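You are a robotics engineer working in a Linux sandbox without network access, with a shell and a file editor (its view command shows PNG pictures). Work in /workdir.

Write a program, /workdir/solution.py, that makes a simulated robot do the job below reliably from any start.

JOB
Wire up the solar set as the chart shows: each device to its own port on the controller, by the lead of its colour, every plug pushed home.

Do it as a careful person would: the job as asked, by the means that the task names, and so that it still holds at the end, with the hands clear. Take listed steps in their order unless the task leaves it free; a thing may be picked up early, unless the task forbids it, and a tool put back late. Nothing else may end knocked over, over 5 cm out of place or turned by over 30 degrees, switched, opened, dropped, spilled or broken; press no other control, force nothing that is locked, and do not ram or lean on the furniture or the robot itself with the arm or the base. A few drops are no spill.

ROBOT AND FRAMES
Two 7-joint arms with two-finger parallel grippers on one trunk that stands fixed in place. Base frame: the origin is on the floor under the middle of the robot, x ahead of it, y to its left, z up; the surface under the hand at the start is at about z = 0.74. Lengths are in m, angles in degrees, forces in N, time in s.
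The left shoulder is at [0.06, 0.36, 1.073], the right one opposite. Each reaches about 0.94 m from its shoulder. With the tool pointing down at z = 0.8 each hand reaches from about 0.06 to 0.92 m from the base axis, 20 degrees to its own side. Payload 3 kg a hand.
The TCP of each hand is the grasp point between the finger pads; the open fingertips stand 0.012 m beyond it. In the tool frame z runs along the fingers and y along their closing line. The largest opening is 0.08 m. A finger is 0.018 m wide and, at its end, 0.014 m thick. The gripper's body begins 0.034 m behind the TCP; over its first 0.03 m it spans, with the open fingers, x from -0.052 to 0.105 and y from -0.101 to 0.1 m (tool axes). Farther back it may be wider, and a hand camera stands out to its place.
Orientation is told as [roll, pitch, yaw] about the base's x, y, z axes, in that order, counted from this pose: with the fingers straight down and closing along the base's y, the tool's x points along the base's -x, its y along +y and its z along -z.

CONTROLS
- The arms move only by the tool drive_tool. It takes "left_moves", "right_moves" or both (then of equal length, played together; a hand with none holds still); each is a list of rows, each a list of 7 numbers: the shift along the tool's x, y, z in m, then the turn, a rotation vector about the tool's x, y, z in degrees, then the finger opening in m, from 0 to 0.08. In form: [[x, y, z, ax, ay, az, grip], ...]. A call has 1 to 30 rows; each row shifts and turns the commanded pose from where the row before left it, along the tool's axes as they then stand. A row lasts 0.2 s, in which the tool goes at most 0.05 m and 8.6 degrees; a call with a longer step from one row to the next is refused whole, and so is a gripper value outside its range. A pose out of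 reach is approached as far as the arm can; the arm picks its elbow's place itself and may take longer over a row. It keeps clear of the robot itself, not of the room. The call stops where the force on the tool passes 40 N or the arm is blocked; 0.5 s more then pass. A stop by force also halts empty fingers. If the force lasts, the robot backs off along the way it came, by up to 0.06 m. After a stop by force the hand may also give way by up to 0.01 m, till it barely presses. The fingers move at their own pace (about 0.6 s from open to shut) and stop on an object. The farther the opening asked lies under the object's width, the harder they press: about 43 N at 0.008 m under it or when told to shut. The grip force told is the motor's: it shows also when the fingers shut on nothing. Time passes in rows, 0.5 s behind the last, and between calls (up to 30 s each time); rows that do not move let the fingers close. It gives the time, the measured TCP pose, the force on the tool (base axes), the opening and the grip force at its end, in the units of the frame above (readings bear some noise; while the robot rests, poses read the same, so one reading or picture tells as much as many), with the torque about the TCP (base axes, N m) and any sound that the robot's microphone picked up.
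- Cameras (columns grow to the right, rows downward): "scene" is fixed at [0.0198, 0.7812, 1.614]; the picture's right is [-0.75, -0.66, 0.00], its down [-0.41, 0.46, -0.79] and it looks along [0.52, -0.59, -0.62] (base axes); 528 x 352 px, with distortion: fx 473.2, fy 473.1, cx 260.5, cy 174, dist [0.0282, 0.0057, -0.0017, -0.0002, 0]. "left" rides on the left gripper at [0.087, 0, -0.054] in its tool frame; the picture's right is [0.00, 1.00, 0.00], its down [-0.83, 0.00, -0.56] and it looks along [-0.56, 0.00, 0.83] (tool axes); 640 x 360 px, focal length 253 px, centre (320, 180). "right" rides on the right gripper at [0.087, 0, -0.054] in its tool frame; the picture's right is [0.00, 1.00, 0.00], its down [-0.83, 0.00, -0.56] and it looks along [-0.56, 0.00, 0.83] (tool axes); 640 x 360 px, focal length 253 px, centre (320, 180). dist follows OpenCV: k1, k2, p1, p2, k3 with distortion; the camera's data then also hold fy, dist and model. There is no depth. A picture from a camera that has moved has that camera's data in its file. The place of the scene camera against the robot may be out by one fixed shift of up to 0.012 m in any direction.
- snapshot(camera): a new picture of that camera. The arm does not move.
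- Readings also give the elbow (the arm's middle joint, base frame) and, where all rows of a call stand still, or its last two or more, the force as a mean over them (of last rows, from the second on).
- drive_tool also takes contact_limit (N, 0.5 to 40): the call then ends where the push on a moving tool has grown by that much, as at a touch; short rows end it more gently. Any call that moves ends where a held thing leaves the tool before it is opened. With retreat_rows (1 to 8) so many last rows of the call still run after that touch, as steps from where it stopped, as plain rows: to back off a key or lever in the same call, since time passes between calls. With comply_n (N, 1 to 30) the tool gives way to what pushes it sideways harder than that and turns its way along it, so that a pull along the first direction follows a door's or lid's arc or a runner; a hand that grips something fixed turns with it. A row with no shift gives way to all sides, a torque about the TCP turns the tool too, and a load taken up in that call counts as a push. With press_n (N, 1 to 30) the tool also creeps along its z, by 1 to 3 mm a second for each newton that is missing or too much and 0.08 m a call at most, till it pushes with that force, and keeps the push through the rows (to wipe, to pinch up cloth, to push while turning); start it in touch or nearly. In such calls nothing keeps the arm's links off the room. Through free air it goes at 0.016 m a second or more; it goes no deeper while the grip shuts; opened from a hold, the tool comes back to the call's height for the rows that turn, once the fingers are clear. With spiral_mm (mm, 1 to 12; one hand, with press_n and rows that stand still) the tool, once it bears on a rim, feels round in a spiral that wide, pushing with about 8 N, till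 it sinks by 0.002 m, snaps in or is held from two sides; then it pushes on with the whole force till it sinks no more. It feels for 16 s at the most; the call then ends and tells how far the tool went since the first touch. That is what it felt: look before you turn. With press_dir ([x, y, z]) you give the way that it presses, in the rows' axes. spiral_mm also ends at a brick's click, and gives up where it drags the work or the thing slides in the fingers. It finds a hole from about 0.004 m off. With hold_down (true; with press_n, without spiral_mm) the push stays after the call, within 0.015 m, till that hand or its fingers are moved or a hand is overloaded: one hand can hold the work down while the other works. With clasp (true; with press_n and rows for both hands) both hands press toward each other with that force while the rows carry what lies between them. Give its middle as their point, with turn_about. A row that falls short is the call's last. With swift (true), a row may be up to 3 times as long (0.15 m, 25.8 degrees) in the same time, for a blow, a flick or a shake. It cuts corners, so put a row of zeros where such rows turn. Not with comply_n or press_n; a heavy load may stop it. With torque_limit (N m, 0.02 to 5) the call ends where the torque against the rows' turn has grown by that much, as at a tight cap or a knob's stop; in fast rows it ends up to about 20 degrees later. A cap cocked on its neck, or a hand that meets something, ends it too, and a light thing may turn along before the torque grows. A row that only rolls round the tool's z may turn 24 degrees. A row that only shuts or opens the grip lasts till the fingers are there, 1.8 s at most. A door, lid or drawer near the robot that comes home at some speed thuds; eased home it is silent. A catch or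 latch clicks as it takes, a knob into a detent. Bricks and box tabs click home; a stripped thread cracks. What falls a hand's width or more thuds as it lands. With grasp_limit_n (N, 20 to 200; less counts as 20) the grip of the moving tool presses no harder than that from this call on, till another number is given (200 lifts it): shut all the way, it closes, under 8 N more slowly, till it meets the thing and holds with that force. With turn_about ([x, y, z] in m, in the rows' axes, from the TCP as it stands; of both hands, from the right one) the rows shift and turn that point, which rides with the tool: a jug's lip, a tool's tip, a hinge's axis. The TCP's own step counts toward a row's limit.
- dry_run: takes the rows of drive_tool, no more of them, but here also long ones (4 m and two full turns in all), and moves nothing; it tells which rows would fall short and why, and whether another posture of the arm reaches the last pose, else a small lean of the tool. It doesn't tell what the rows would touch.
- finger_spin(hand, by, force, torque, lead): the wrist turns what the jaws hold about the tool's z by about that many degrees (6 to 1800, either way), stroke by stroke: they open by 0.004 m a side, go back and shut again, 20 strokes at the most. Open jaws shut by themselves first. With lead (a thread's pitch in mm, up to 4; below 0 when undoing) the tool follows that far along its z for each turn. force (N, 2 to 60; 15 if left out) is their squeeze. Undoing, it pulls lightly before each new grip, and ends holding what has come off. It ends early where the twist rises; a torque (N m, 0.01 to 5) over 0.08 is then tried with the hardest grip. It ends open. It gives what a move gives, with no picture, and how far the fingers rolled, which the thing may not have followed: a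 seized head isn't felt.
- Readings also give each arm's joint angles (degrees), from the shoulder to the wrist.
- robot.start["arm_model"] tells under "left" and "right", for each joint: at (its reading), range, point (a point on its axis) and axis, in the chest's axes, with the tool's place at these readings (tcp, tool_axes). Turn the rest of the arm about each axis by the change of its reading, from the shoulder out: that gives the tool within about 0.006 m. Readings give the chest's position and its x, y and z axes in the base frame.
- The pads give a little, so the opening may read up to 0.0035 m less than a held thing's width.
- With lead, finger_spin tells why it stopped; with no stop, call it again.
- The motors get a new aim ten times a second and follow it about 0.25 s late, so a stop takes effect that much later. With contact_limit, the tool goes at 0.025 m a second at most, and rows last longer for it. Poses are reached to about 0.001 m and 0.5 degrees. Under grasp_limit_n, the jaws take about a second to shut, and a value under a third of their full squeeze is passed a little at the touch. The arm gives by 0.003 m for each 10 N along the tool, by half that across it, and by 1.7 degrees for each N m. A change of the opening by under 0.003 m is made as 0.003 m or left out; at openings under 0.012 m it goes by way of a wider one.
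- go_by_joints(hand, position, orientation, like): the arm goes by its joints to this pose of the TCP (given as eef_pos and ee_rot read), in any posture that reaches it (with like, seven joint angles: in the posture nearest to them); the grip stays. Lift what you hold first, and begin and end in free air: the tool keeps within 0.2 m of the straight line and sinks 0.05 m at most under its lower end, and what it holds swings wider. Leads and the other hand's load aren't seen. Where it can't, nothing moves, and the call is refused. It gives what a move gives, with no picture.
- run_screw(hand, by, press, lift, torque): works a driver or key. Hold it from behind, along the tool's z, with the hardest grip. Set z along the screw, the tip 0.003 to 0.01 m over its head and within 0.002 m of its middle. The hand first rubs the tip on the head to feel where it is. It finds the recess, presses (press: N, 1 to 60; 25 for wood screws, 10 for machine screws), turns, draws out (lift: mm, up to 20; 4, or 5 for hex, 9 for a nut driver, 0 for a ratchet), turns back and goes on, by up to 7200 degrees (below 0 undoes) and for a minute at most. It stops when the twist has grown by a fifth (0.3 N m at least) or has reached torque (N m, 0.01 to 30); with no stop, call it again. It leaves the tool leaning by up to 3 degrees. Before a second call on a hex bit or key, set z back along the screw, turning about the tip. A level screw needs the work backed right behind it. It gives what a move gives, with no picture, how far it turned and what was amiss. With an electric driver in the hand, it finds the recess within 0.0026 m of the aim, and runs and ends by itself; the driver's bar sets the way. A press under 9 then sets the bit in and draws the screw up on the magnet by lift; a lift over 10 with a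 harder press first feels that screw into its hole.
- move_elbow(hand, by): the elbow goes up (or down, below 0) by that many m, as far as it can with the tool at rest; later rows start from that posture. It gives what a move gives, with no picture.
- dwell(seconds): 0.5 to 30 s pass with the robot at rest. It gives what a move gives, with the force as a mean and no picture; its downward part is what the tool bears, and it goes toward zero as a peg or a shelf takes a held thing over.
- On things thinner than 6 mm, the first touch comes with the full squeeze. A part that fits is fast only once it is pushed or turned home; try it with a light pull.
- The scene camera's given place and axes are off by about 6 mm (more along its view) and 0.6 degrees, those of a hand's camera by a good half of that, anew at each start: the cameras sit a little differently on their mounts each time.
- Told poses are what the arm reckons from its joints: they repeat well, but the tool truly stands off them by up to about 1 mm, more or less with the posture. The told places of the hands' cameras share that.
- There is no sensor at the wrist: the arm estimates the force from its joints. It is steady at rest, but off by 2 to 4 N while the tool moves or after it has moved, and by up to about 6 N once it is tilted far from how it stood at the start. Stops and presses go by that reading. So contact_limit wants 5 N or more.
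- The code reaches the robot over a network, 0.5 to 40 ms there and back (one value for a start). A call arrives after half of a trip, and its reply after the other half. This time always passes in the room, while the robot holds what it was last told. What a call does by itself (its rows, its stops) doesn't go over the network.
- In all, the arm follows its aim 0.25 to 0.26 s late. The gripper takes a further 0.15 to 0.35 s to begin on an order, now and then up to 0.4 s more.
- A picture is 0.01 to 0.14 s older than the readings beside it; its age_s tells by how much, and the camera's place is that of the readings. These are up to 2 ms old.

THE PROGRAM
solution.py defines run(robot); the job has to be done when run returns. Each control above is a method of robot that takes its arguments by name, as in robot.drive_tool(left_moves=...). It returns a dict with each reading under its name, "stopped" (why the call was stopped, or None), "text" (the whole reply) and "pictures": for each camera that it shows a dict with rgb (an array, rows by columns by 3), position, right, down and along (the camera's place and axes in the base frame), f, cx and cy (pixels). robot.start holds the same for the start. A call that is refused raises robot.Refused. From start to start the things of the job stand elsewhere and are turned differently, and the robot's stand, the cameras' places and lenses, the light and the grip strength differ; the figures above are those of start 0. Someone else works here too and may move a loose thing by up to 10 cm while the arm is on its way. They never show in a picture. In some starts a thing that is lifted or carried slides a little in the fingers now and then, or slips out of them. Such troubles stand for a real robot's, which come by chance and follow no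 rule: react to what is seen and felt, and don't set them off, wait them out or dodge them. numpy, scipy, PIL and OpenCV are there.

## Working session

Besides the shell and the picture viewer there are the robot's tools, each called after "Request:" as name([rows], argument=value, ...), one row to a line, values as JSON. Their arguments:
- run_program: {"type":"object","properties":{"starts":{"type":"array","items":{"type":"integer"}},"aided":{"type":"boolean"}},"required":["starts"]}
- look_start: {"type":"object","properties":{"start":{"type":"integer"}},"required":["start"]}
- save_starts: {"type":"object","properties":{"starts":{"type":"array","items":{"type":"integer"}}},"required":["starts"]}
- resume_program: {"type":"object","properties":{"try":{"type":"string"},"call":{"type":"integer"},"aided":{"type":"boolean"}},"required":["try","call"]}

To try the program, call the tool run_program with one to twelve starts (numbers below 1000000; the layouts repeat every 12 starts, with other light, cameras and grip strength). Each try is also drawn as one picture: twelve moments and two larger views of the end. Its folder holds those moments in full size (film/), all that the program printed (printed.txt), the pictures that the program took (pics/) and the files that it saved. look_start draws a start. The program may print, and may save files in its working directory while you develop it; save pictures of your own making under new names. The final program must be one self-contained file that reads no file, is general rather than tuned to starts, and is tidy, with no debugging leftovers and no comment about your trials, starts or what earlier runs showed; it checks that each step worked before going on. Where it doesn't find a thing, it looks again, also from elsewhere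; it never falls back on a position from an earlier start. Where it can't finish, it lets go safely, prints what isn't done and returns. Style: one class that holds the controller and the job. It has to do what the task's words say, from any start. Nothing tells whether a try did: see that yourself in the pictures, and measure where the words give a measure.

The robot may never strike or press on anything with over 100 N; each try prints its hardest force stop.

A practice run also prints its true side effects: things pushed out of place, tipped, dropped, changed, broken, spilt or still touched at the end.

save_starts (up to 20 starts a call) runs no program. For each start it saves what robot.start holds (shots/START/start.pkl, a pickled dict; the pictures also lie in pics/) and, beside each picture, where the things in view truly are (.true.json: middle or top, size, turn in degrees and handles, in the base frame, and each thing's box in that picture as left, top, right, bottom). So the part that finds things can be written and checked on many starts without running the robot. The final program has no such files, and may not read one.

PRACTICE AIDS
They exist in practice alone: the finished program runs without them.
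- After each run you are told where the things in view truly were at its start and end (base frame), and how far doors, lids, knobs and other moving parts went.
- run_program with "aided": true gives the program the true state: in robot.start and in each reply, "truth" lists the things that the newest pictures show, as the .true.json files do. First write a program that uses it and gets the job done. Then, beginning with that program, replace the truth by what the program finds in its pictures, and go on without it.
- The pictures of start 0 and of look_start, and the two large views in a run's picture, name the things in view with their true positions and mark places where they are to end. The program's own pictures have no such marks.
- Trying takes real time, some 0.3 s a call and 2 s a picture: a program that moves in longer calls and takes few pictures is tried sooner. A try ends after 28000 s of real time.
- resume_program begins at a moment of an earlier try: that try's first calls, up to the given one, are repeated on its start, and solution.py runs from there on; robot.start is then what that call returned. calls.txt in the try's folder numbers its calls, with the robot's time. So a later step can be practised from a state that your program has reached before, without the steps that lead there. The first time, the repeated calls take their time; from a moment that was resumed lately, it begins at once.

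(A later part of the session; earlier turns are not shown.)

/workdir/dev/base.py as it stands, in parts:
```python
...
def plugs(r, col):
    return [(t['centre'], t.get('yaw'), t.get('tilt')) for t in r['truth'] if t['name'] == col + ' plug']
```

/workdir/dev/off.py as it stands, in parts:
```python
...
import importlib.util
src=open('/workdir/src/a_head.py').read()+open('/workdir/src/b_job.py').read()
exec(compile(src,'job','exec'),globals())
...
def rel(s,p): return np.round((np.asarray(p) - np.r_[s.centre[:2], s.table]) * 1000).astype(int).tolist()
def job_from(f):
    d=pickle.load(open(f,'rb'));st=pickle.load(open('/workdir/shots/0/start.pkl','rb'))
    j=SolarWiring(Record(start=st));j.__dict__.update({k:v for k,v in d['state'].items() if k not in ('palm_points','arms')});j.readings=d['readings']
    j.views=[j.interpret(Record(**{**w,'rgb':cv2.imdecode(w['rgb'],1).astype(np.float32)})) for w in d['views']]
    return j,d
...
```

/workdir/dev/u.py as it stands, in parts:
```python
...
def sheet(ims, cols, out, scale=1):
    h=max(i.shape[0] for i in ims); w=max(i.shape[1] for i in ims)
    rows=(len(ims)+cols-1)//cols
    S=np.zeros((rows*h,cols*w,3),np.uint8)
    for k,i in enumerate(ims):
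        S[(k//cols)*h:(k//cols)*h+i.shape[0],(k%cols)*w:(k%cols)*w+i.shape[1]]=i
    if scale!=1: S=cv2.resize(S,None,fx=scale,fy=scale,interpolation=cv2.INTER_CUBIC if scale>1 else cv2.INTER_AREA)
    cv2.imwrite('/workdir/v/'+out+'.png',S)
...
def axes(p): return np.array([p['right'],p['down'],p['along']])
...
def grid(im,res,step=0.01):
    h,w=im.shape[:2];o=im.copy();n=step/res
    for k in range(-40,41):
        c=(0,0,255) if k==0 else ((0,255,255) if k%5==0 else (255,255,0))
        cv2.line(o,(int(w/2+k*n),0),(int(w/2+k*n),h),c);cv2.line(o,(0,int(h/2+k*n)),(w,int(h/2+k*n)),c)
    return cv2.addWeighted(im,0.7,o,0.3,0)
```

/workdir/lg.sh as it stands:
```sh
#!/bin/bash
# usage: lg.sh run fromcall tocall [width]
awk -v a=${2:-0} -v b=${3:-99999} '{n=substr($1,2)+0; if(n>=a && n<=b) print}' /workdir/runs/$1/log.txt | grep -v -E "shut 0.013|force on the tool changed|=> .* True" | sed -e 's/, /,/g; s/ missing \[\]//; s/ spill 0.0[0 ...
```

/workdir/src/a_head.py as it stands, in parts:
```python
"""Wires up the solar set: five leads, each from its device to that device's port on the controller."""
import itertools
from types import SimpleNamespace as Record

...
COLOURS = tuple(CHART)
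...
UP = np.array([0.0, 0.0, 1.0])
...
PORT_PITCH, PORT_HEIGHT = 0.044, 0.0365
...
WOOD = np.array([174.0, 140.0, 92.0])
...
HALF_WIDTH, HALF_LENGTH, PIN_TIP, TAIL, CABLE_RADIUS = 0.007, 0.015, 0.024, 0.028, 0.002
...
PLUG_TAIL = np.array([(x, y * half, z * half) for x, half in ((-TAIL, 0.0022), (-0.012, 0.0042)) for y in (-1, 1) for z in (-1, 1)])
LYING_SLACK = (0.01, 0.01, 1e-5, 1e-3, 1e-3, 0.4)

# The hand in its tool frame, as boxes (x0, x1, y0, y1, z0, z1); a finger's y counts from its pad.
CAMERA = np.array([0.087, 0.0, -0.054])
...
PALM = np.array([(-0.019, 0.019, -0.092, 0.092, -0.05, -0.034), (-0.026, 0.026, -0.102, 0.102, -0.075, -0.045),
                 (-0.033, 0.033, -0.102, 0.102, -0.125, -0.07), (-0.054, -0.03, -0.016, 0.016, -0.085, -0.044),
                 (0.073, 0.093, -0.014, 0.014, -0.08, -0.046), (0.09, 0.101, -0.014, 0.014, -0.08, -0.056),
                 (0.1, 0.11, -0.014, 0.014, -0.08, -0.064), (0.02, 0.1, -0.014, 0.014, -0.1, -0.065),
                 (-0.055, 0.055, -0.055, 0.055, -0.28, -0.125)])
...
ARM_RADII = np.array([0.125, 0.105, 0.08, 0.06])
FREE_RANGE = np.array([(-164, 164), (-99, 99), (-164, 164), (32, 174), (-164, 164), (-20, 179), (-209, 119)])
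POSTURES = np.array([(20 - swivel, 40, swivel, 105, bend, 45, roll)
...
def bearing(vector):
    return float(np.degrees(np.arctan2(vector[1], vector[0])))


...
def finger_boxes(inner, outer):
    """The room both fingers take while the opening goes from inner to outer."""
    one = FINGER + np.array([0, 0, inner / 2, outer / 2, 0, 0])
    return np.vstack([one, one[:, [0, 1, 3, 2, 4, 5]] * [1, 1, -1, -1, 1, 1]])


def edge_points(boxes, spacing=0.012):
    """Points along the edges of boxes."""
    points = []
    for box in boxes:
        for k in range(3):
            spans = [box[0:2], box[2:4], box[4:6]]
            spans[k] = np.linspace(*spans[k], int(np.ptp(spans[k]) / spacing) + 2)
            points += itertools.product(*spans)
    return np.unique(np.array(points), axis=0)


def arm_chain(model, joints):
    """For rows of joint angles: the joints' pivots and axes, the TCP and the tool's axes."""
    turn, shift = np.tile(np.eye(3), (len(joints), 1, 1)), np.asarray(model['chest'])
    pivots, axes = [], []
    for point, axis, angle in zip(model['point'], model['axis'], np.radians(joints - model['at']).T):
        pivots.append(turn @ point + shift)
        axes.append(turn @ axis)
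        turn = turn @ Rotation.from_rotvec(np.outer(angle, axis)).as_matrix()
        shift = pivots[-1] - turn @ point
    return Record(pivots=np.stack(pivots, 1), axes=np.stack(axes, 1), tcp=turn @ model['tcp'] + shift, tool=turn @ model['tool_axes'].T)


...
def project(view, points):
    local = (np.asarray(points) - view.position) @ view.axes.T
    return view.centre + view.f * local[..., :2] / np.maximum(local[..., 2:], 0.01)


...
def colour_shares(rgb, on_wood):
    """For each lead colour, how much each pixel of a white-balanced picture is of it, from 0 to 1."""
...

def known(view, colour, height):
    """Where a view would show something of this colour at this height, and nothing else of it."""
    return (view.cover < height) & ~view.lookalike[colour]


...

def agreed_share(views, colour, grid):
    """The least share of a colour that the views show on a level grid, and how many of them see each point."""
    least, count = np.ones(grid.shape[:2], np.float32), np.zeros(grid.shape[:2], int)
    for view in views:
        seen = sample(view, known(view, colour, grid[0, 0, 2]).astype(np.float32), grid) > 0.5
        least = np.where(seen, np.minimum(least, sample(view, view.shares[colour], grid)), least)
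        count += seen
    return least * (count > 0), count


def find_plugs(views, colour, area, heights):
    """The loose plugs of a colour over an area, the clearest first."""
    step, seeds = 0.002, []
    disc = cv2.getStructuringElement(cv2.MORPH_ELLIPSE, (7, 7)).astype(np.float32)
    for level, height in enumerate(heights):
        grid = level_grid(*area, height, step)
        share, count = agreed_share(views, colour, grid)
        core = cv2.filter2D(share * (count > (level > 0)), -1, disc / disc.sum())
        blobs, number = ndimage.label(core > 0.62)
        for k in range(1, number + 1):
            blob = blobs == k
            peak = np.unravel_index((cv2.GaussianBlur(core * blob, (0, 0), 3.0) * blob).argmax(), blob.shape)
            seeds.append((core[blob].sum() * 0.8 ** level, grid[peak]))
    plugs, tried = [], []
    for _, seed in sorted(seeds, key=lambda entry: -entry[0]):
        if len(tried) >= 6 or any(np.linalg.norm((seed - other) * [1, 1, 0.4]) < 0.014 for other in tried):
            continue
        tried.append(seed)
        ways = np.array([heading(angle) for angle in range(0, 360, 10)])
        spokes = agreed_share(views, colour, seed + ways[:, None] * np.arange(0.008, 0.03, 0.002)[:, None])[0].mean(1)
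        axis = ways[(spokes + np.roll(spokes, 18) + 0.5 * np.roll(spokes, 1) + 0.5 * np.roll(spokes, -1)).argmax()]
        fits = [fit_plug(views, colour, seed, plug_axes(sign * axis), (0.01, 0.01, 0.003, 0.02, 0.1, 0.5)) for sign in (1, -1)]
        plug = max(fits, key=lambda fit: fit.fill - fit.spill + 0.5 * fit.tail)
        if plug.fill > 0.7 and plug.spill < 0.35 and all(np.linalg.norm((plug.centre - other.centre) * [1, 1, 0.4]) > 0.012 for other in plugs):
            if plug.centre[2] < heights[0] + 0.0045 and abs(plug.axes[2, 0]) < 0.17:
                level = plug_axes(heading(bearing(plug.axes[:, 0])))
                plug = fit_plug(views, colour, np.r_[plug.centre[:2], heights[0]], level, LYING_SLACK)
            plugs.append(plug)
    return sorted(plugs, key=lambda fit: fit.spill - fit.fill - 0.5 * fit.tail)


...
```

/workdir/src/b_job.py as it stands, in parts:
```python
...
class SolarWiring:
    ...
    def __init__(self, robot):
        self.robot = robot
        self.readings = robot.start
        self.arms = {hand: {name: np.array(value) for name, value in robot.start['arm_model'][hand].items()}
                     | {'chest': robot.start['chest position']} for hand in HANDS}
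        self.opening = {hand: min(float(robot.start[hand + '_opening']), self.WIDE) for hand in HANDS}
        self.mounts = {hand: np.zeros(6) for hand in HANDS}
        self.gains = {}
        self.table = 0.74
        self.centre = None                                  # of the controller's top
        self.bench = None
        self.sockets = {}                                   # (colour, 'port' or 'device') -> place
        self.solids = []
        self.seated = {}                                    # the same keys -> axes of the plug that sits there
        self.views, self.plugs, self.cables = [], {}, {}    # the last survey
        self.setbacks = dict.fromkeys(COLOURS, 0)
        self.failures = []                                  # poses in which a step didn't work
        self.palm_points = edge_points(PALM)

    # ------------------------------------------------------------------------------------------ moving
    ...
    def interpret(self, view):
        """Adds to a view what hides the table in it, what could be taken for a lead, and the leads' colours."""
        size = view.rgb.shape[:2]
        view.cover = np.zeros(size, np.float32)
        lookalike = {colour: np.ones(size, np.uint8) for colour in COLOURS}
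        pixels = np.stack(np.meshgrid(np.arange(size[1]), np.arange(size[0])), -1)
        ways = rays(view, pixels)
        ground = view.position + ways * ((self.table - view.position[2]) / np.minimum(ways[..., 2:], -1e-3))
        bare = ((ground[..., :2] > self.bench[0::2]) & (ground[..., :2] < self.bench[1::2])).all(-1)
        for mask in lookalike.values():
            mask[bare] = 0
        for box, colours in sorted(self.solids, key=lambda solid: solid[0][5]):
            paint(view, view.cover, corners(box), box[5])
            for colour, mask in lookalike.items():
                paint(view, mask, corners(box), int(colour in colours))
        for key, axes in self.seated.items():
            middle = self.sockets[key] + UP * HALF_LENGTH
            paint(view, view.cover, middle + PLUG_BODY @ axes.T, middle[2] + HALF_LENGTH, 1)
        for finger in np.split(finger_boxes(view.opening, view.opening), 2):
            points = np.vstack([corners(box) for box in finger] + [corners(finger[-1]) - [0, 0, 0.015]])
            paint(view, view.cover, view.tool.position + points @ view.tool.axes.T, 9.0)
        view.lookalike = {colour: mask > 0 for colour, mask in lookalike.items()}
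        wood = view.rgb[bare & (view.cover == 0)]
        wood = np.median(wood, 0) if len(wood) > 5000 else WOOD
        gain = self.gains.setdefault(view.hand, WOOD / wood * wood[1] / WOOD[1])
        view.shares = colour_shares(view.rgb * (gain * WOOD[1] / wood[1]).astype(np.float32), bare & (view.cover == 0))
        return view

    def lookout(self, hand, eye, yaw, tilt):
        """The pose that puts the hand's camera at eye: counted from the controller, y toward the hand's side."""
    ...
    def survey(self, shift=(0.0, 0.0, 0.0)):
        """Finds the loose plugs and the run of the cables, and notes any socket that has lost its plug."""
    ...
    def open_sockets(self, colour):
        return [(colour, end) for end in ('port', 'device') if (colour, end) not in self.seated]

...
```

View /workdir/v/a.png

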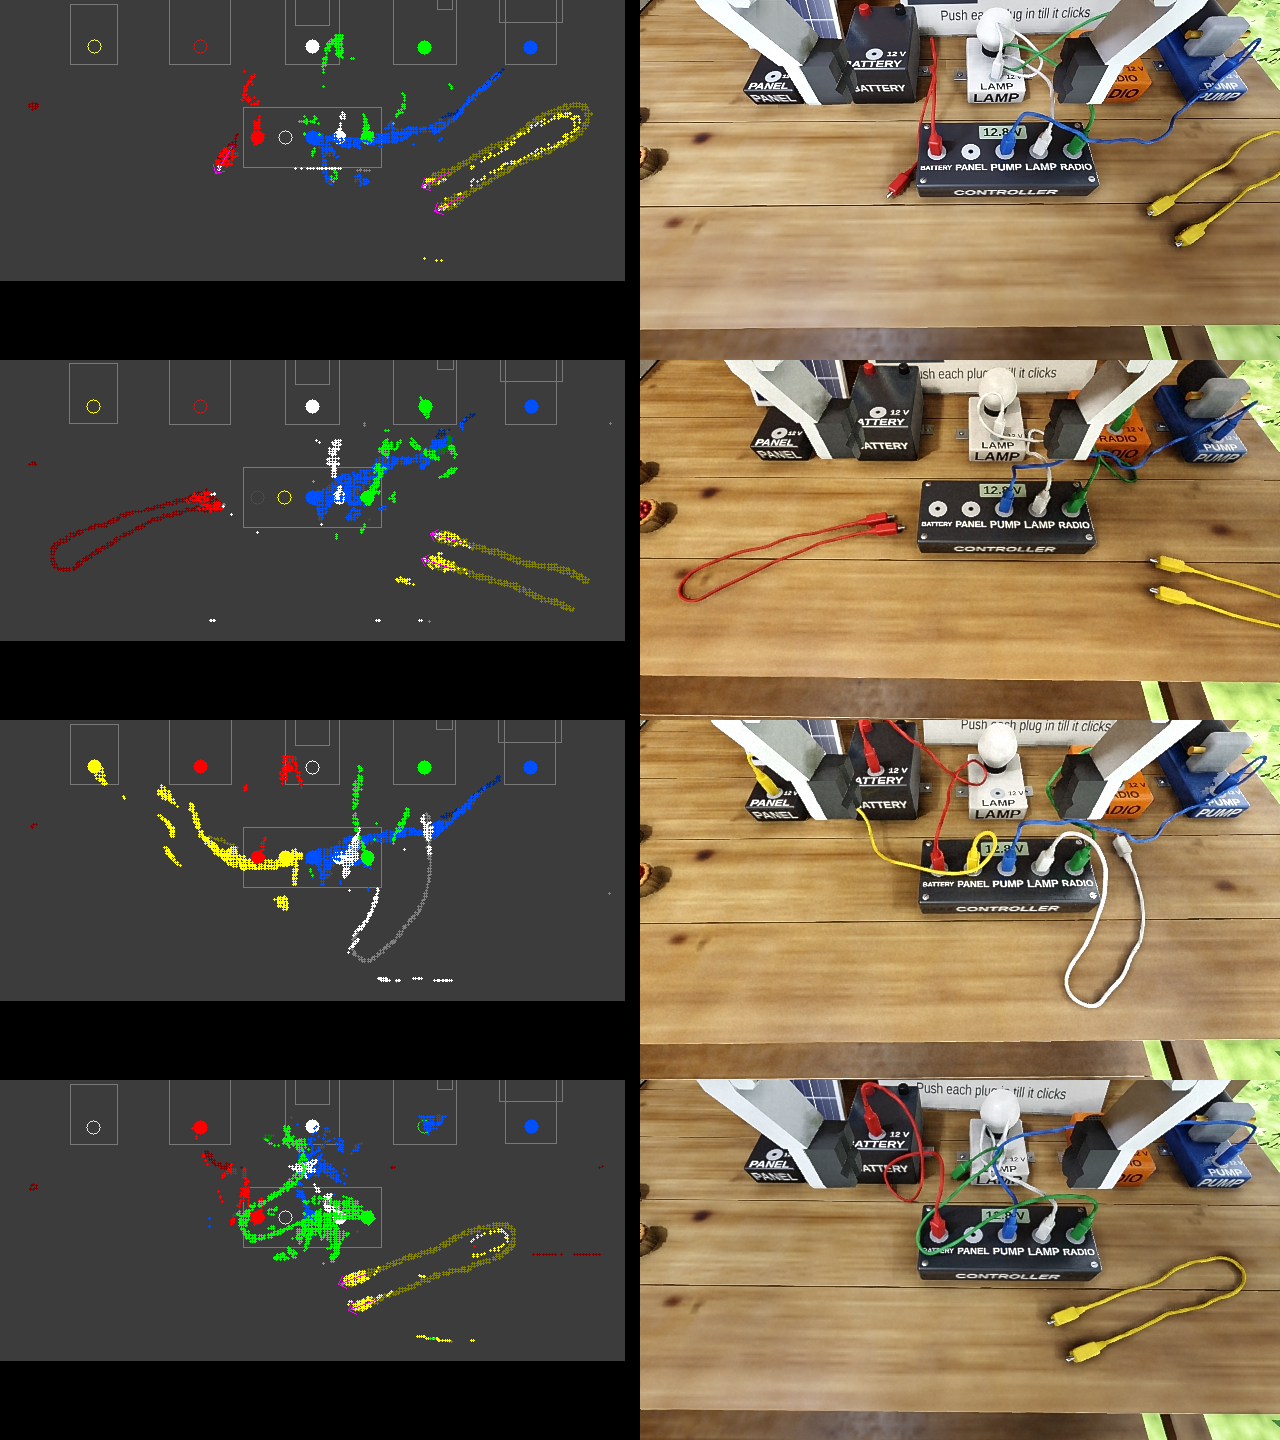

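```bash
cd /workdir && for s in 0 1 2 3 4 5 6 7 8 9 10 11; do awk -v s=$s '/CONNECT/{c=$0; buf=""; bad=0} /SPIRAL/{ if($0 !~ /snap/) bad=1; l=$0; sub(/ F .*/,"",l); sub(/went.*\x27\]/,"",l); buf=buf " | " substr(l,index(l,"SPIRAL")+7)} /touches/{l=$0; buf=buf " T" substr(l,index(l,"touches")+7)} /   insert /{ if(bad) print s, substr(c,1,55), buf, substr($0,index($0,"insert"),60)}' runs/011_start$s/log.txt; done | sed 's/, /,/g' | cut -c1-420; echo; grep -h -E "heard" runs/011_start*/log.txt | sed 's/.*heard/heard/' | sort | uniq -c | sort -rn | head
```

```text
3 [165 329s] CONNECT ('green','port') left [-147,147,7  T [1.7,1.4] 15s | 6.8s depth 6.0   T [1.3,1.5] 17s | 3.8s depth 9.4  snap insert True depth 9.4 off [-3.2,0.5,-8.1] 48s F [1.7,-1.5
3 [241 535s] CONNECT ('green','device') right [50,-356, T [3.1,3.0] 15s | 5.5s depth 7.0   T [3.4,3.5] 17s | 8.3s depth 6.1   T [3.3,3.2] 19s | 17.3s depth 4.4   T [2.7,2.7] 22s | 17.4s depth 4.9   T [2.2,2.3] 25s | 6.2s depth 9.8  snap insert True depth 9.8 off [1.3,1.6,-7.6] 167s F [0.7,2.0,
4 [165 348s] CONNECT ('green','port') left [-166,176,7  T [1.3,1.6] 15s | 5.8s depth 5.6   T [1.4,1.5] 17s | 7.6s depth 10.0  snap insert True depth 10.0 off [0.6,0.4,-8.6] 50s F [-0.4,2.7
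4 [380 888s] CONNECT ('red','device') left [-109,70,16  T [1.7,1.6] 15s | 7.1s depth 5.6   T [1.3,1.5] 17s | 8.7s depth 9.2  snap insert True depth 9.2 off [-1.5,-0.4,-7.9] 52s F [1.3,2.4
5 [100 166s] CONNECT ('white','device') right [92,-169, T [4.9,4.6] 15s | 17.3s depth 5.3   T [4.1,4.1] 11s | 4.6s depth 9.6  snap insert True depth 9.6 off [-2.1,0.5,-5.5] 51s F [-1.4,0.6
6 [100 168s] CONNECT ('white','device') right [-45,-202  T [-1.7,-1.8] 16s | 10.1s depth 7.5   T [-1.7,-1.8] 18s | 8.8s depth 8.8  snap insert True depth 8.8 off [2.5,-0.1,-10.6] 57s F [1.2,0.5
7 [232 538s] CONNECT ('green','device') right [25,-358, T [1.6,1.8] 15s | 10.3s depth 4.9   T [1.8,1.8] 18s | 8.8s depth 8.9  snap insert True depth 8.9 off [0.6,2.0,-7.1] 56s F [0.1,1.2,
9 [395 937s] CONNECT ('red','port') left [-66,183,7] s  T [0.2,0.5] 15s | 7.1s depth 5.3   T [0.1,-0.0] 17s | 9.9s depth 6.3   T [-0.1,-0.3] 20s | 17.3s depth 5.4   T [-1.5,-1.9] 22s | 7.0s depth 3.8   T [-2.4,-2.2] 25s | 17.3s depth 4.2   insert False depth -8.0 off [-5.7,-3.4,5.6] 173s F [3.1,2
9 [683 1660s] CONNECT ('yellow','device') left [-81,297  T [0.3,0.4] 15s | 17.3s depth 5.9   T [1.1,1.1] 18s | 3.1s depth 9.8  snap insert True depth 9.8 off [-1.2,0.4,-8.7] 57s F [-0.1,3.5
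11 [327 752s] CONNECT ('blue','device') right [-125,223, T [7.8,7.7] 14s | 3.4s depth 7.1   T [7.8,7.7] 16s | 8.1s depth 7.3   T [7.9,7.8] 19s | 3.4s depth 7.3   T [7.5,7.6] 21s | 8.5s depth 7.4   T [7.7,7.6] 14s | 8.5s depth 7.6   insert False depth -11.1 off [-1.2,1.9,18.7] 131s F [-0.8,
```

```bash
cd /workdir && ./lg.sh 011_start9 420 720 170
```

```text
[427 1021s] touches [0.1,-0.0] 17s
[429 1032s] SPIRAL 9.9s depth 6.3 went [' [-0.0006,0.0011,-0.0041]']  F [2.2,0.3,-2.9] rot [1.2,-2.9,-0.1] 
[437 1054s] touches [-0.1,-0.3] 20s
[439 1072s] SPIRAL 17.3s depth 5.4 went [' [0.0007,0.0023,-0.0022]']  F [-12.1,0.0,5.9] rot [-1.9,-0.2,1.9]  chest axes: [[1.0,0.0,0.0005],[0.0,1.0,0.0],[-0.0005,0.0,1.0]
[447 1096s] touches [-1.5,-1.9] 22s
[449 1104s] SPIRAL 7.0s depth 3.8 went [' [-0.0023,0.0018,-0.0018]']  F [2.9,1.8,-0.2] rot [2.8,-2.4,-4.0] 
[458 1131s] touches [-2.4,-2.2] 25s
[460 1150s] SPIRAL 17.3s depth 4.2 went [' [0.0006,0.003,-0.0017]']  F [3.1,14.4,5.7] rot [-0.2,-0.2,-3.2]  chest axes: [[1.0,0.0,0.0001],[0.0,1.0,-0.0002],[-0.0001,0.000
[461 1152s] move failed left off [-3.1,-6.8,-4.0] 0 0 goal [-5,109,80] -73 F [3.1,2.1,-3.3] q [-32,67,53,115,-58,3,-24]
[463 1152s] insert False depth -8.0 off [-5.7,-3.4,5.6] 173s F [3.1,2.1,-3.3]
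[468 1169s] move failed left off [0.3,0.6,8.4] 0 0 goal [-64,193,19] 82 F [1.8,2.0,-0.1] q [-28,49,46,124,35,22,55]
[471 1181s] => red False
[481 1191s] SURVEY r[-62,143,7]@-86 r[-61,188,14]@-101 y[-65,-200,7]@119 y[-104,-222,7]@120
[481 1191s] CONNECT ('red','port') left [-61,188,14] style (-40,0,0.007,0.003) 0.03 gcost 1.8 cost 8.2 yaw 79->-90
[494 1218s] held False [5.2,0.0,10.8] true [5.7,-0.1,9.8] fill 0.99 spill 0.11
[496 1222s] take failed fill 0.99 spill 0.11 [0.5,0.1,-0.0]
[499 1234s] => red False
[509 1244s] SURVEY r[-62,144,7]@-85 r[-58,184,7]@-100 y[-65,-200,7]@119 y[-104,-222,7]@119
[509 1244s] TRANSFER red right [-62,144,7] style (0,0,0.0,0.003) to [-130,120,7] @-85 gcost 1.1 cost 6.4
[522 1276s] held True [-0.0,0.0,7.9] true [0.9,-0.2,7.6] fill 0.95 open 0.013
[538 1313s] SURVEY r[-130,118,7]@-86 r[-48,162,7]@-97 y[-65,-200,7]@119 y[-104,-222,7]@119
[538 1313s] CONNECT ('red','port') right [-130,118,7] style (-45,0,0.007,0.003) 0.03 gcost 1.3 cost 4.7 yaw 94->-10
[551 1339s] held True [6.0,0.0,10.8] true [6.6,-0.5,10.5] fill 1.00
[559 1367s] touches [1.2,1.2] 15s
[561 1372s] SPIRAL 4.0s depth 9.7 went [' [-0.0007,0.0003,-0.0076]'] snap F [1.7,0.5,1.3] rot [0.6,-2.0,-0.4] 
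[561 1372s] insert True depth 9.7 off [-0.4,0.2,-8.5] 20s F [1.7,0.5,1.3]
[574 1393s] SURVEY r[-32,139,7]@148 y[-65,-201,7]@119 y[-104,-222,7]@120
[574 1393s] TRANSFER red left [-32,139,7] style (15,-28,0.0,0.003) to [-80,320,7] @109 gcost 6.5 cost 10.1
[583 1418s] move failed left off [0.6,-0.0,29.1] 0 1 goal [-30,137,17] -55 F [1.9,1.6,-2.3] q [-10,44,34,118,-47,17,2]
[583 1418s] take failed fill 0.96 [2.3,-1.6,-0.0]
[586 1428s] => red False
[596 1439s] SURVEY r[-32,139,7]@148 y[-65,-200,7]@119 y[-104,-222,7]@120
[596 1439s] TRANSFER red left [-32,139,7] style (15,-28,0.0,0.003) to [-80,345,7] @107 gcost 9.9 cost 13.0
[605 1461s] move failed left off [0.1,-0.2,29.5] 0 0 goal [-30,137,17] -55 F [1.2,1.8,-3.1] q [-9,43,34,118,-46,17,3]
[605 1461s] take failed fill 0.95 [2.2,-1.9,-0.0]
[608 1472s] => red False
[618 1482s] SURVEY r[-32,139,7]@148 y[-65,-200,7]@119 y[-104,-222,7]@120
[618 1482s] CONNECT ('yellow','port') right [-104,-222,7] style (-45,0,0.007,0.003) 0.023 gcost 2.7 cost 10.5 yaw -60->-5
[631 1516s] held True [6.6,0.0,10.8] true [4.5,-0.1,10.4] fill 1.00
[639 1550s] touches [-0.8,-0.5] 15s
[641 1555s] SPIRAL 4.0s depth 9.6 went [' [-0.0004,0.0003,-0.0061]'] snap F [-0.5,0.0,-0.7] rot [-0.7,-1.3,0.0] 
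[641 1555s] insert True depth 9.6 off [0.5,0.5,-10.4] 20s F [-0.5,0.0,-0.7]
[654 1576s] SURVEY r[-32,139,7]@148 y[-75,-185,11]@-170
[654 1576s] TRANSFER yellow right [-75,-185,11] style (-20,0,0.004,0.003) to [-80,295,7] @108 gcost 0.0 cost 5.1
[667 1606s] held True [6.6,0.0,8.3] true [6.0,0.0,8.8] fill 0.99
[683 1660s] SURVEY r[-32,139,7]@148 y[-81,297,7]@109
[683 1660s] CONNECT ('yellow','device') left [-81,297,7] style (-40,0,0.007,0.003) 0.03 gcost 1.4 cost 3.6 yaw -71->-40
[696 1685s] held True [7.2,0.0,11.1] true [6.1,0.6,11.2] fill 1.00
[704 1717s] touches [0.3,0.4] 15s
[706 1735s] SPIRAL 17.3s depth 5.9 went [' [-0.001,-0.0009,-0.0036]']  F [17.5,8.0,1.7] rot [3.3,-1.2,-3.9]  chest axes: [[1.0,0.0,-0.0002],[0.0,1.0,-0.0002],[0.0002,0.00
[707 1737s] move failed left off [-5.9,-5.2,-4.9] -1 -1 goal [137,356,76] -41 F [2.2,3.9,-1.8] q [14,42,-10,103,109,34,-130]
[716 1755s] touches [1.1,1.1] 18s
[718 1759s] SPIRAL 3.1s depth 9.8 went [' [-0.0002,0.0011,-0.0083]'] snap F [-0.1,3.5,2.2] rot [0.0,-1.5,0.1] 
[718 1759s] insert True depth 9.8 off [-1.2,0.4,-8.7] 57s F [-0.1,3.5,2.2]
```

```bash
cd /workdir && cp -r src src_v2 && ls runs/011_start*/x*snag* | wc -l && ls runs/011_start*/x*snag*; cd dev && cat > f1.py <<'E'
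from off import *
import builtins
r,k=sys.argv[1].split(':');c=sys.argv[2];j,d=job_from(glob.glob(f'/workdir/runs/{r}/k{int(k):04d}*')[0])
T=[t for t in d['truth'] if t['name']==c+' plug'];print([(rel(j,t['centre']),t['yaw'],t['tilt']) for t in T])
_f=fit_plug
def fit_plug(*a):
    p=_f(*a);print('  fit',rel(j,a[2]),'->',rel(j,p.centre),round(bearing(p.axes[:,0])),f'fill {p.fill:.2f} spill {p.spill:.2f} tail {p.tail:.2f} views {p.views}');return p
heights = j.table + HALF_WIDTH + np.array([0.0, 0.012, 0.024, PORT_HEIGHT])
print([(rel(j,p.centre)) for p in find_plugs(j.views,c,j.bench,heights)])
t=min(T,key=lambda t:t['centre'][2]);ims=[]
for im in ('rgb','sh','kn'):
  for v in j.views:
    u=project(v,t['centre']);M=np.float32([[-4,0,160+4*u[0]],[0,-4,120+4*u[1]]])
    src={'rgb':np.clip(v.rgb,0,255).astype(np.uint8)[...,::-1],'sh':cv2.cvtColor((v.shares[c]*255).astype(np.uint8),cv2.COLOR_GRAY2BGR),'kn':cv2.cvtColor((known(v,c,t['centre'][2])*255).astype(np.uint8),cv2.COLOR_GRAY2BGR)}[im]
    ims.append(cv2.warpAffine(np.ascontiguousarray(src),M,(320,240)))
sheet(ims,4,'a')
E
python3 f1.py 011_start10:414 red; python3 f1.py 011_start1:623 white
```

```text
6
runs/011_start11/x0388_snag.jpg
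runs/011_start5/x0130_snag.jpg
runs/011_start8/x0397_snag.jpg
runs/011_start8/x0400_snag.jpg
runs/011_start9/x0463_snag.jpg
runs/011_start9/x0709_snag.jpg
[([-16, 162, 7], 37.0, 90), ([0, 178, 7], -60.0, 90)]
[]
[([0, -46, 53], 0.0, 3), ([54, -184, 7], 100.0, 90)]
[]
```

View /workdir/v/a.png

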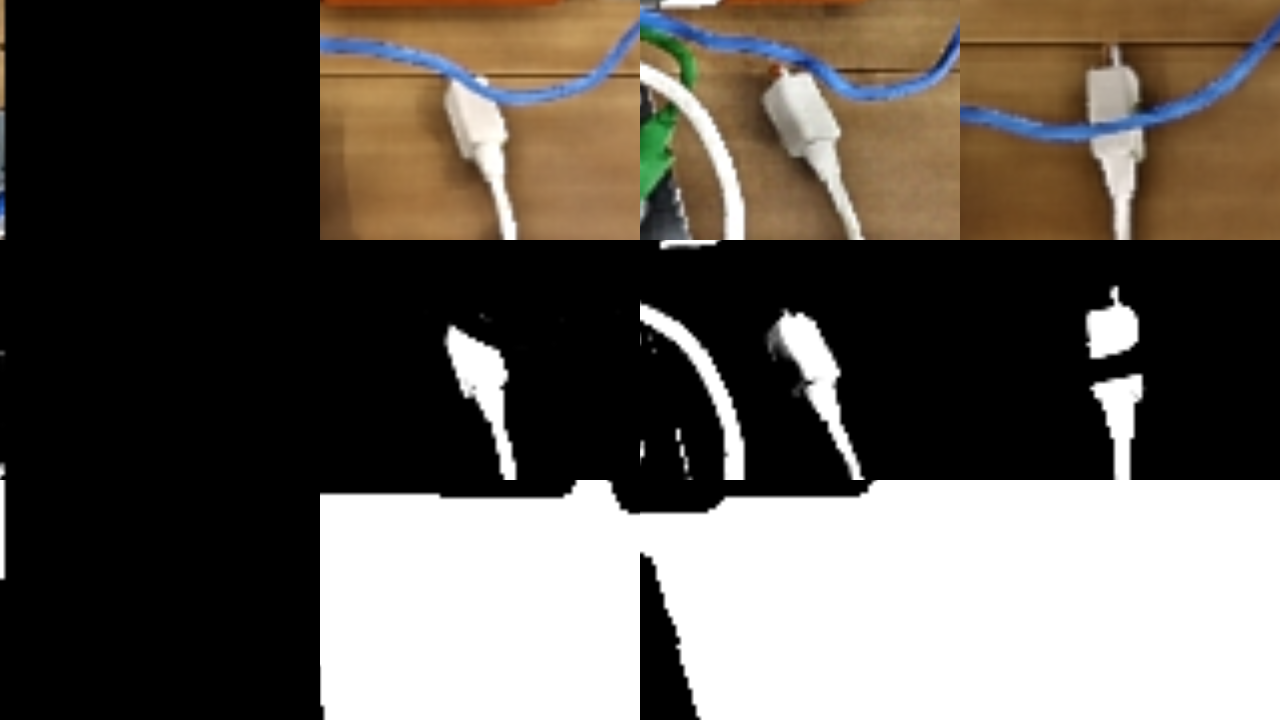

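```bash
cd /workdir && python3 - <<'E'
import re
def sub(path, pairs):
    s=open(path).read()
    for a,b in pairs:
        assert s.count(a)==1,(s.count(a),a)
        s=s.replace(a,b)
    open(path,'w').write(s)
sub('src/a_head.py',[
("import itertools\n","import functools\nimport itertools\n"),
("(-164, 164), (-20, 179), (-209, 119)])","(-164, 164), (-33, 179), (-209, 119)])"),
('''def arm_chain(model, joints):''','''@functools.lru_cache(maxsize=None)
def hand_outline(inner, outer):
    """Points along the edges of the palm, and of the room that the fingers take."""
    return edge_points(PALM, 0.012), edge_points(finger_boxes(inner, outer), 0.006)


def joint_margin(joints):
    """How many degrees rows of joint angles keep from their limits. A wrist that is rolled far over bends back less."""
    low = FREE_RANGE[:, 0] + np.outer(np.clip(np.abs(joints[:, 4]) / 3 - 20, 0, 13), np.arange(7) == 5)
    return np.minimum(joints - low, FREE_RANGE[:, 1] - joints).min(1)


def arm_chain(model, joints):'''),
("def edge_points(boxes, spacing=0.012):","def edge_points(boxes, spacing):"),
('''def known(view, colour, height):
    """Where a view would show something of this colour at this height, and nothing else of it."""
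    return (view.cover < height) & ~view.lookalike[colour]
''','''def known(view, colour, height, past_leads=True):
    """Where a view would show something of this colour at this height, and nothing else of it. Other leads may count as cover."""
    return (view.cover < height) & ~view.lookalike[colour] & ~(view.foreign[colour] & past_leads)
'''),
("def agreed_share(views, colour, grid):","def agreed_share(views, colour, grid, past_leads=False):"),
("known(view, colour, grid[0, 0, 2]).astype","known(view, colour, grid[0, 0, 2], past_leads).astype"),
("share, count = agreed_share(views, colour, grid)\n","share, count = agreed_share(views, colour, grid, past_leads=True)\n"),
("if plug.fill > 0.7 and plug.spill < 0.35 and all(np.linalg.norm((plug.centre - other.centre) * [1, 1, 0.4]) > 0.012 for other in plugs):",
 "apart = all(np.linalg.norm((plug.centre - other.centre) * [1, 1, 0.4]) > 0.012 for other in plugs)\n        if plug.fill > 0.7 and plug.spill < (0.65 if plug.views > 1 else DISTINCT) and apart:"),
("LYING_SLACK = (0.01, 0.01, 1e-5, 1e-3, 1e-3, 0.4)\n","LYING_SLACK = (0.01, 0.01, 1e-5, 1e-3, 1e-3, 0.4)\nDISTINCT = 0.35     # with more of its colour than this around its outline, a plug isn't told well from what it touches\n"),
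])
sub('src/b_job.py',[
("        self.palm_points = edge_points(PALM)\n",""),
('''        view.shares = colour_shares(view.rgb * (gain * WOOD[1] / wood[1]).astype(np.float32), bare & (view.cover == 0))
''','''        view.shares = colour_shares(view.rgb * (gain * WOOD[1] / wood[1]).astype(np.float32), bare & (view.cover == 0))
        leads = {colour: cv2.dilate(share * ~view.lookalike[colour], np.ones((3, 3))) > 0.6 for colour, share in view.shares.items()}
        view.foreign = {colour: (sum(leads.values()) > leads[colour]) & (view.shares[colour] < 0.5) for colour in COLOURS}
'''),
])
E
cd dev && sed -i 's/^def fit_plug(\*a):/import off\ndef fit2(*a):/; s/^heights = /off.fit_plug=fit2\nheights = /' f1.py && sed -i "s/('rgb', *cv2.imdecode/&/" off.py && python3 f1.py 011_start1:623 white;  python3 f1.py 011_start10:414 red; python3 f1.py 011_start10:483 red;python3 f1.py 011_start8:376 green
```

```text
[([0, -46, 53], 0.0, 3), ([54, -184, 7], 100.0, 90)]
  fit [56, -186, 7] -> [51, -183, 9] -177 fill 0.81 spill 0.08 tail 0.17 views 3
  fit [56, -186, 7] -> [54, -183, 9] 7 fill 0.84 spill 0.01 tail 0.87 views 3
  fit [54, -183, 7] -> [54, -183, 7] 7 fill 0.83 spill 0.01 tail 0.84 views 3
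  fit [44, -168, 31] -> [39, -172, 27] 14 fill 0.46 spill 0.05 tail 0.43 views 3
  fit [44, -168, 31] -> [38, -173, 27] -160 fill 0.46 spill 0.12 tail 0.19 views 3
[[54, -183, 7]]
[([-16, 162, 7], 37.0, 90), ([0, 178, 7], -60.0, 90)]
  fit [-12, 168, 7] -> [-7, 176, 6] 73 fill 0.90 spill 0.59 tail 0.97 views 3
  fit [-12, 168, 7] -> [-10, 169, 10] -101 fill 0.91 spill 0.56 tail 0.92 views 3
  fit [-10, 169, 7] -> [-9, 168, 7] -111 fill 0.94 spill 0.52 tail 0.98 views 3
  fit [-20, 162, 43] -> [-14, 170, 16] 96 fill 0.89 spill 0.31 tail 0.96 views 3
  fit [-20, 162, 43] -> [-13, 167, 15] -88 fill 0.92 spill 0.30 tail 0.61 views 3
[[-9, 168, 7]]
[([-16, 162, 7], 37.0, 90), ([0, 178, 7], -60.0, 90)]
  fit [-14, 166, 7] -> [-11, 172, 11] 86 fill 0.88 spill 0.45 tail 0.96 views 3
  fit [-14, 166, 7] -> [-12, 169, 13] -88 fill 0.90 spill 0.37 tail 0.34 views 3
  fit [-11, 172, 7] -> [-9, 175, 7] 79 fill 0.88 spill 0.58 tail 0.96 views 3
  fit [-20, 166, 43] -> [-17, 170, 22] 106 fill 0.91 spill 0.29 tail 0.86 views 3
  fit [-20, 166, 43] -> [-13, 168, 16] -89 fill 0.91 spill 0.30 tail 0.56 views 3
[[-9, 175, 7]]
[([0, -89, 52], -130.0, 1), ([127, 60, 21], 38.0, 37)]
[]
```

```bash
cd /workdir/dev && cat > reg.py <<'E'
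from off import *
from multiprocessing import Pool
def one(f):
    j,d=job_from(f);out=[];n=0
    heights = j.table + HALF_WIDTH + np.array([0.0, 0.012, 0.024, PORT_HEIGHT])
    for c in COLOURS:
        k=len(j.open_sockets(c))
        if not k: continue
        P=find_plugs(j.views,c,j.bench,heights)[:k];old=j.plugs[c]
        T=[t for t in d['truth'] or [] if t['name']==c+' plug' and all(np.linalg.norm(np.array(t['centre'])-j.sockets[key]-UP*0.015)>0.008 for key in j.seated)]
        n+=k
        for p in P:
            e=min([np.linalg.norm(p.centre-t['centre']) for t in T]+[9]);o=min(old,key=lambda q:np.linalg.norm(q.centre-p.centre),default=None)
            same=o is not None and np.linalg.norm(o.centre-p.centre)<0.002 and o.axes[:,0]@p.axes[:,0]>0.99
            if not same: out.append(f'{f[14:31]} {f[-15:-11]} {c} new {rel(j,p.centre)}@{bearing(p.axes[:,0]):.0f} f{p.fill:.2f} s{p.spill:.2f} v{p.views} err {e*1000:.0f} old {o and (rel(j,o.centre),round(bearing(o.axes[:,0])))} true {[rel(j,t["centre"]) for t in T]}')
        if len(P)<k: out.append(f'{f[14:25]} {f[-15:-11]} {c} MISSING {len(P)}/{k} old {len(old)} true {[rel(j,t["centre"]) for t in T]}')
    return n,out
if __name__=='__main__':
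    F=sorted(glob.glob(f'/workdir/runs/{sys.argv[1]}/k*survey.pkl'))[::int(sys.argv[2])]
    with Pool(2) as p: R=p.map(one,F)
    print(len(F),sum(n for n,_ in R));print('\n'.join(l for _,o in R for l in o))
E
export OMP_NUM_THREADS=1 OPENBLAS_NUM_THREADS=1; time python3 reg.py '011_*' 2 | cut -c1-200
```

```text
116 520
011_start1/k0231_ 0231 red new [-52, 227, 7]@-104 f0.97 s0.00 v3 err 1 old ([-52, 226, 6], -105) true [[-52, 226, 7], [-10, 215, 7]]
011_start1/k0633_ 0633 white new [55, -183, 7]@7 f0.84 s0.01 v3 err 1 old None true [[54, -184, 7]]
011_start10/k0230 0230 red new [-7, 176, 6]@73 f0.91 s0.58 v3 err 9 old ([-14, 172, 17], 93) true [[-16, 162, 7], [1, 178, 7]]
011_start10 0230 red MISSING 1/2 old 1 true [[-16, 162, 7], [1, 178, 7]]
011_start10/k0288 0288 red new [-7, 176, 5]@73 f0.91 s0.57 v3 err 8 old None true [[-16, 162, 7], [0, 178, 7]]
011_start10 0288 red MISSING 1/2 old 0 true [[-16, 162, 7], [0, 178, 7]]
011_start10/k0348 0348 red new [-7, 174, 7]@68 f0.96 s0.60 v3 err 8 old None true [[-16, 162, 7], [0, 178, 7]]
011_start10 0348 red MISSING 1/2 old 0 true [[-16, 162, 7], [0, 178, 7]]
011_start10/k0414 0414 red new [-9, 168, 7]@-111 f0.94 s0.52 v3 err 9 old None true [[-16, 162, 7], [0, 178, 7]]
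011_start10 0414 red MISSING 1/2 old 0 true [[-16, 162, 7], [0, 178, 7]]
011_start10/k0434 0434 red new [-7, 176, 6]@73 f0.90 s0.55 v3 err 8 old None true [[-16, 162, 7], [0, 178, 7]]
011_start10 0434 red MISSING 1/2 old 0 true [[-16, 162, 7], [0, 178, 7]]
011_start10/k0463 0463 red new [-9, 175, 7]@80 f0.88 s0.59 v3 err 10 old None true [[-16, 162, 7], [0, 178, 7]]
011_start10 0463 red MISSING 1/2 old 0 true [[-16, 162, 7], [0, 178, 7]]
011_start10/k0483 0483 red new [-9, 175, 7]@79 f0.88 s0.58 v3 err 10 old ([-13, 168, 13], -92) true [[-16, 162, 7], [0, 178, 7]]
011_start10 0483 red MISSING 1/2 old 1 true [[-16, 162, 7], [0, 178, 7]]
011_start10/k0538 0538 red new [-10, 168, 7]@-111 f0.95 s0.53 v3 err 8 old None true [[-16, 162, 7], [0, 178, 7]]
011_start10 0538 red MISSING 1/2 old 0 true [[-16, 162, 7], [0, 178, 7]]
011_start10/k0603 0603 red new [-10, 168, 7]@-112 f0.94 s0.52 v3 err 8 old ([-13, 168, 13], -92) true [[-16, 162, 7], [0, 178, 7]]
011_start10 0603 red MISSING 1/2 old 1 true [[-16, 162, 7], [0, 178, 7]]
011_start10/k0632 0632 red new [-9, 168, 7]@-121 f0.97 s0.54 v3 err 9 old None true [[-16, 162, 7], [0, 178, 7]]
011_start10 0632 red MISSING 1/2 old 0 true [[-16, 162, 7], [0, 178, 7]]
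011_start10/k0652 0652 red new [-8, 175, 7]@73 f0.92 s0.57 v3 err 8 old ([-12, 167, 11], -100) true [[-16, 162, 7], [0, 178, 7]]
011_start10 0652 red MISSING 1/2 old 1 true [[-16, 162, 7], [0, 178, 7]]
011_start10/k0681 0681 red new [-11, 168, 12]@-113 f0.93 s0.51 v4 err 9 old None true [[-16, 162, 7], [0, 178, 7]]
011_start10 0681 red MISSING 1/2 old 0 true [[-16, 162, 7], [0, 178, 7]]
011_start10/k0701 0701 red new [-7, 176, 6]@68 f0.92 s0.52 v3 err 7 old None true [[-16, 162, 7], [0, 178, 7]]
011_start10 0701 red MISSING 1/2 old 0 true [[-16, 162, 7], [0, 178, 7]]
011_start10/k0731 0731 red new [-11, 171, 10]@88 f0.87 s0.46 v3 err 11 old ([-16, 164, 14], -80) true [[-16, 162, 7], [0, 178, 7]]
011_start10 0731 red MISSING 1/2 old 1 true [[-16, 162, 7], [0, 178, 7]]
011_start3/k0211_ 0211 red new [-10, 165, 7]@-98 f0.80 s0.00 v3 err 1 old ([-53, 170, 9], -109) true [[-54, 171, 8], [-11, 165, 8]]
011_start3/k0211_ 0211 red new [-52, 171, 7]@-109 f0.95 s0.00 v3 err 2 old ([-53, 170, 9], -109) true [[-54, 171, 8], [-11, 165, 8]]
011_start6/k0100_ 0100 white new [-47, -203, 7]@-160 f0.96 s0.06 v3 err 6 old ([-45, -202, 7], -160) true [[-42, -199, 7]]
011_start7/k0202_ 0202 red new [-4, 156, 7]@-90 f0.95 s0.01 v3 err 2 old ([-47, 154, 7], -96) true [[-48, 154, 9], [-5, 156, 9]]
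011_start7/k0202_ 0202 red new [-47, 155, 7]@-93 f0.98 s0.07 v3 err 2 old ([-47, 154, 7], -96) true [[-48, 154, 9], [-5, 156, 9]]
011_start7/k0343_ 0343 red new [-48, 155, 7]@-92 f0.97 s0.04 v3 err 2 old ([-48, 154, 8], -96) true [[-48, 154, 9], [-5, 156, 9]]
011_start8/ 0275 green MISSING 1/2 old 1 true [[-147, 236, 7], [126, 60, 22]]
011_start8/ 0340 green MISSING 1/2 old 1 true [[-147, 236, 7], [126, 60, 22]]
011_start8/ 0386 green MISSING 0/1 old 0 true [[127, 60, 21]]
real	1m41.210s
user	3m19.172s
sys	0m0.395s
```

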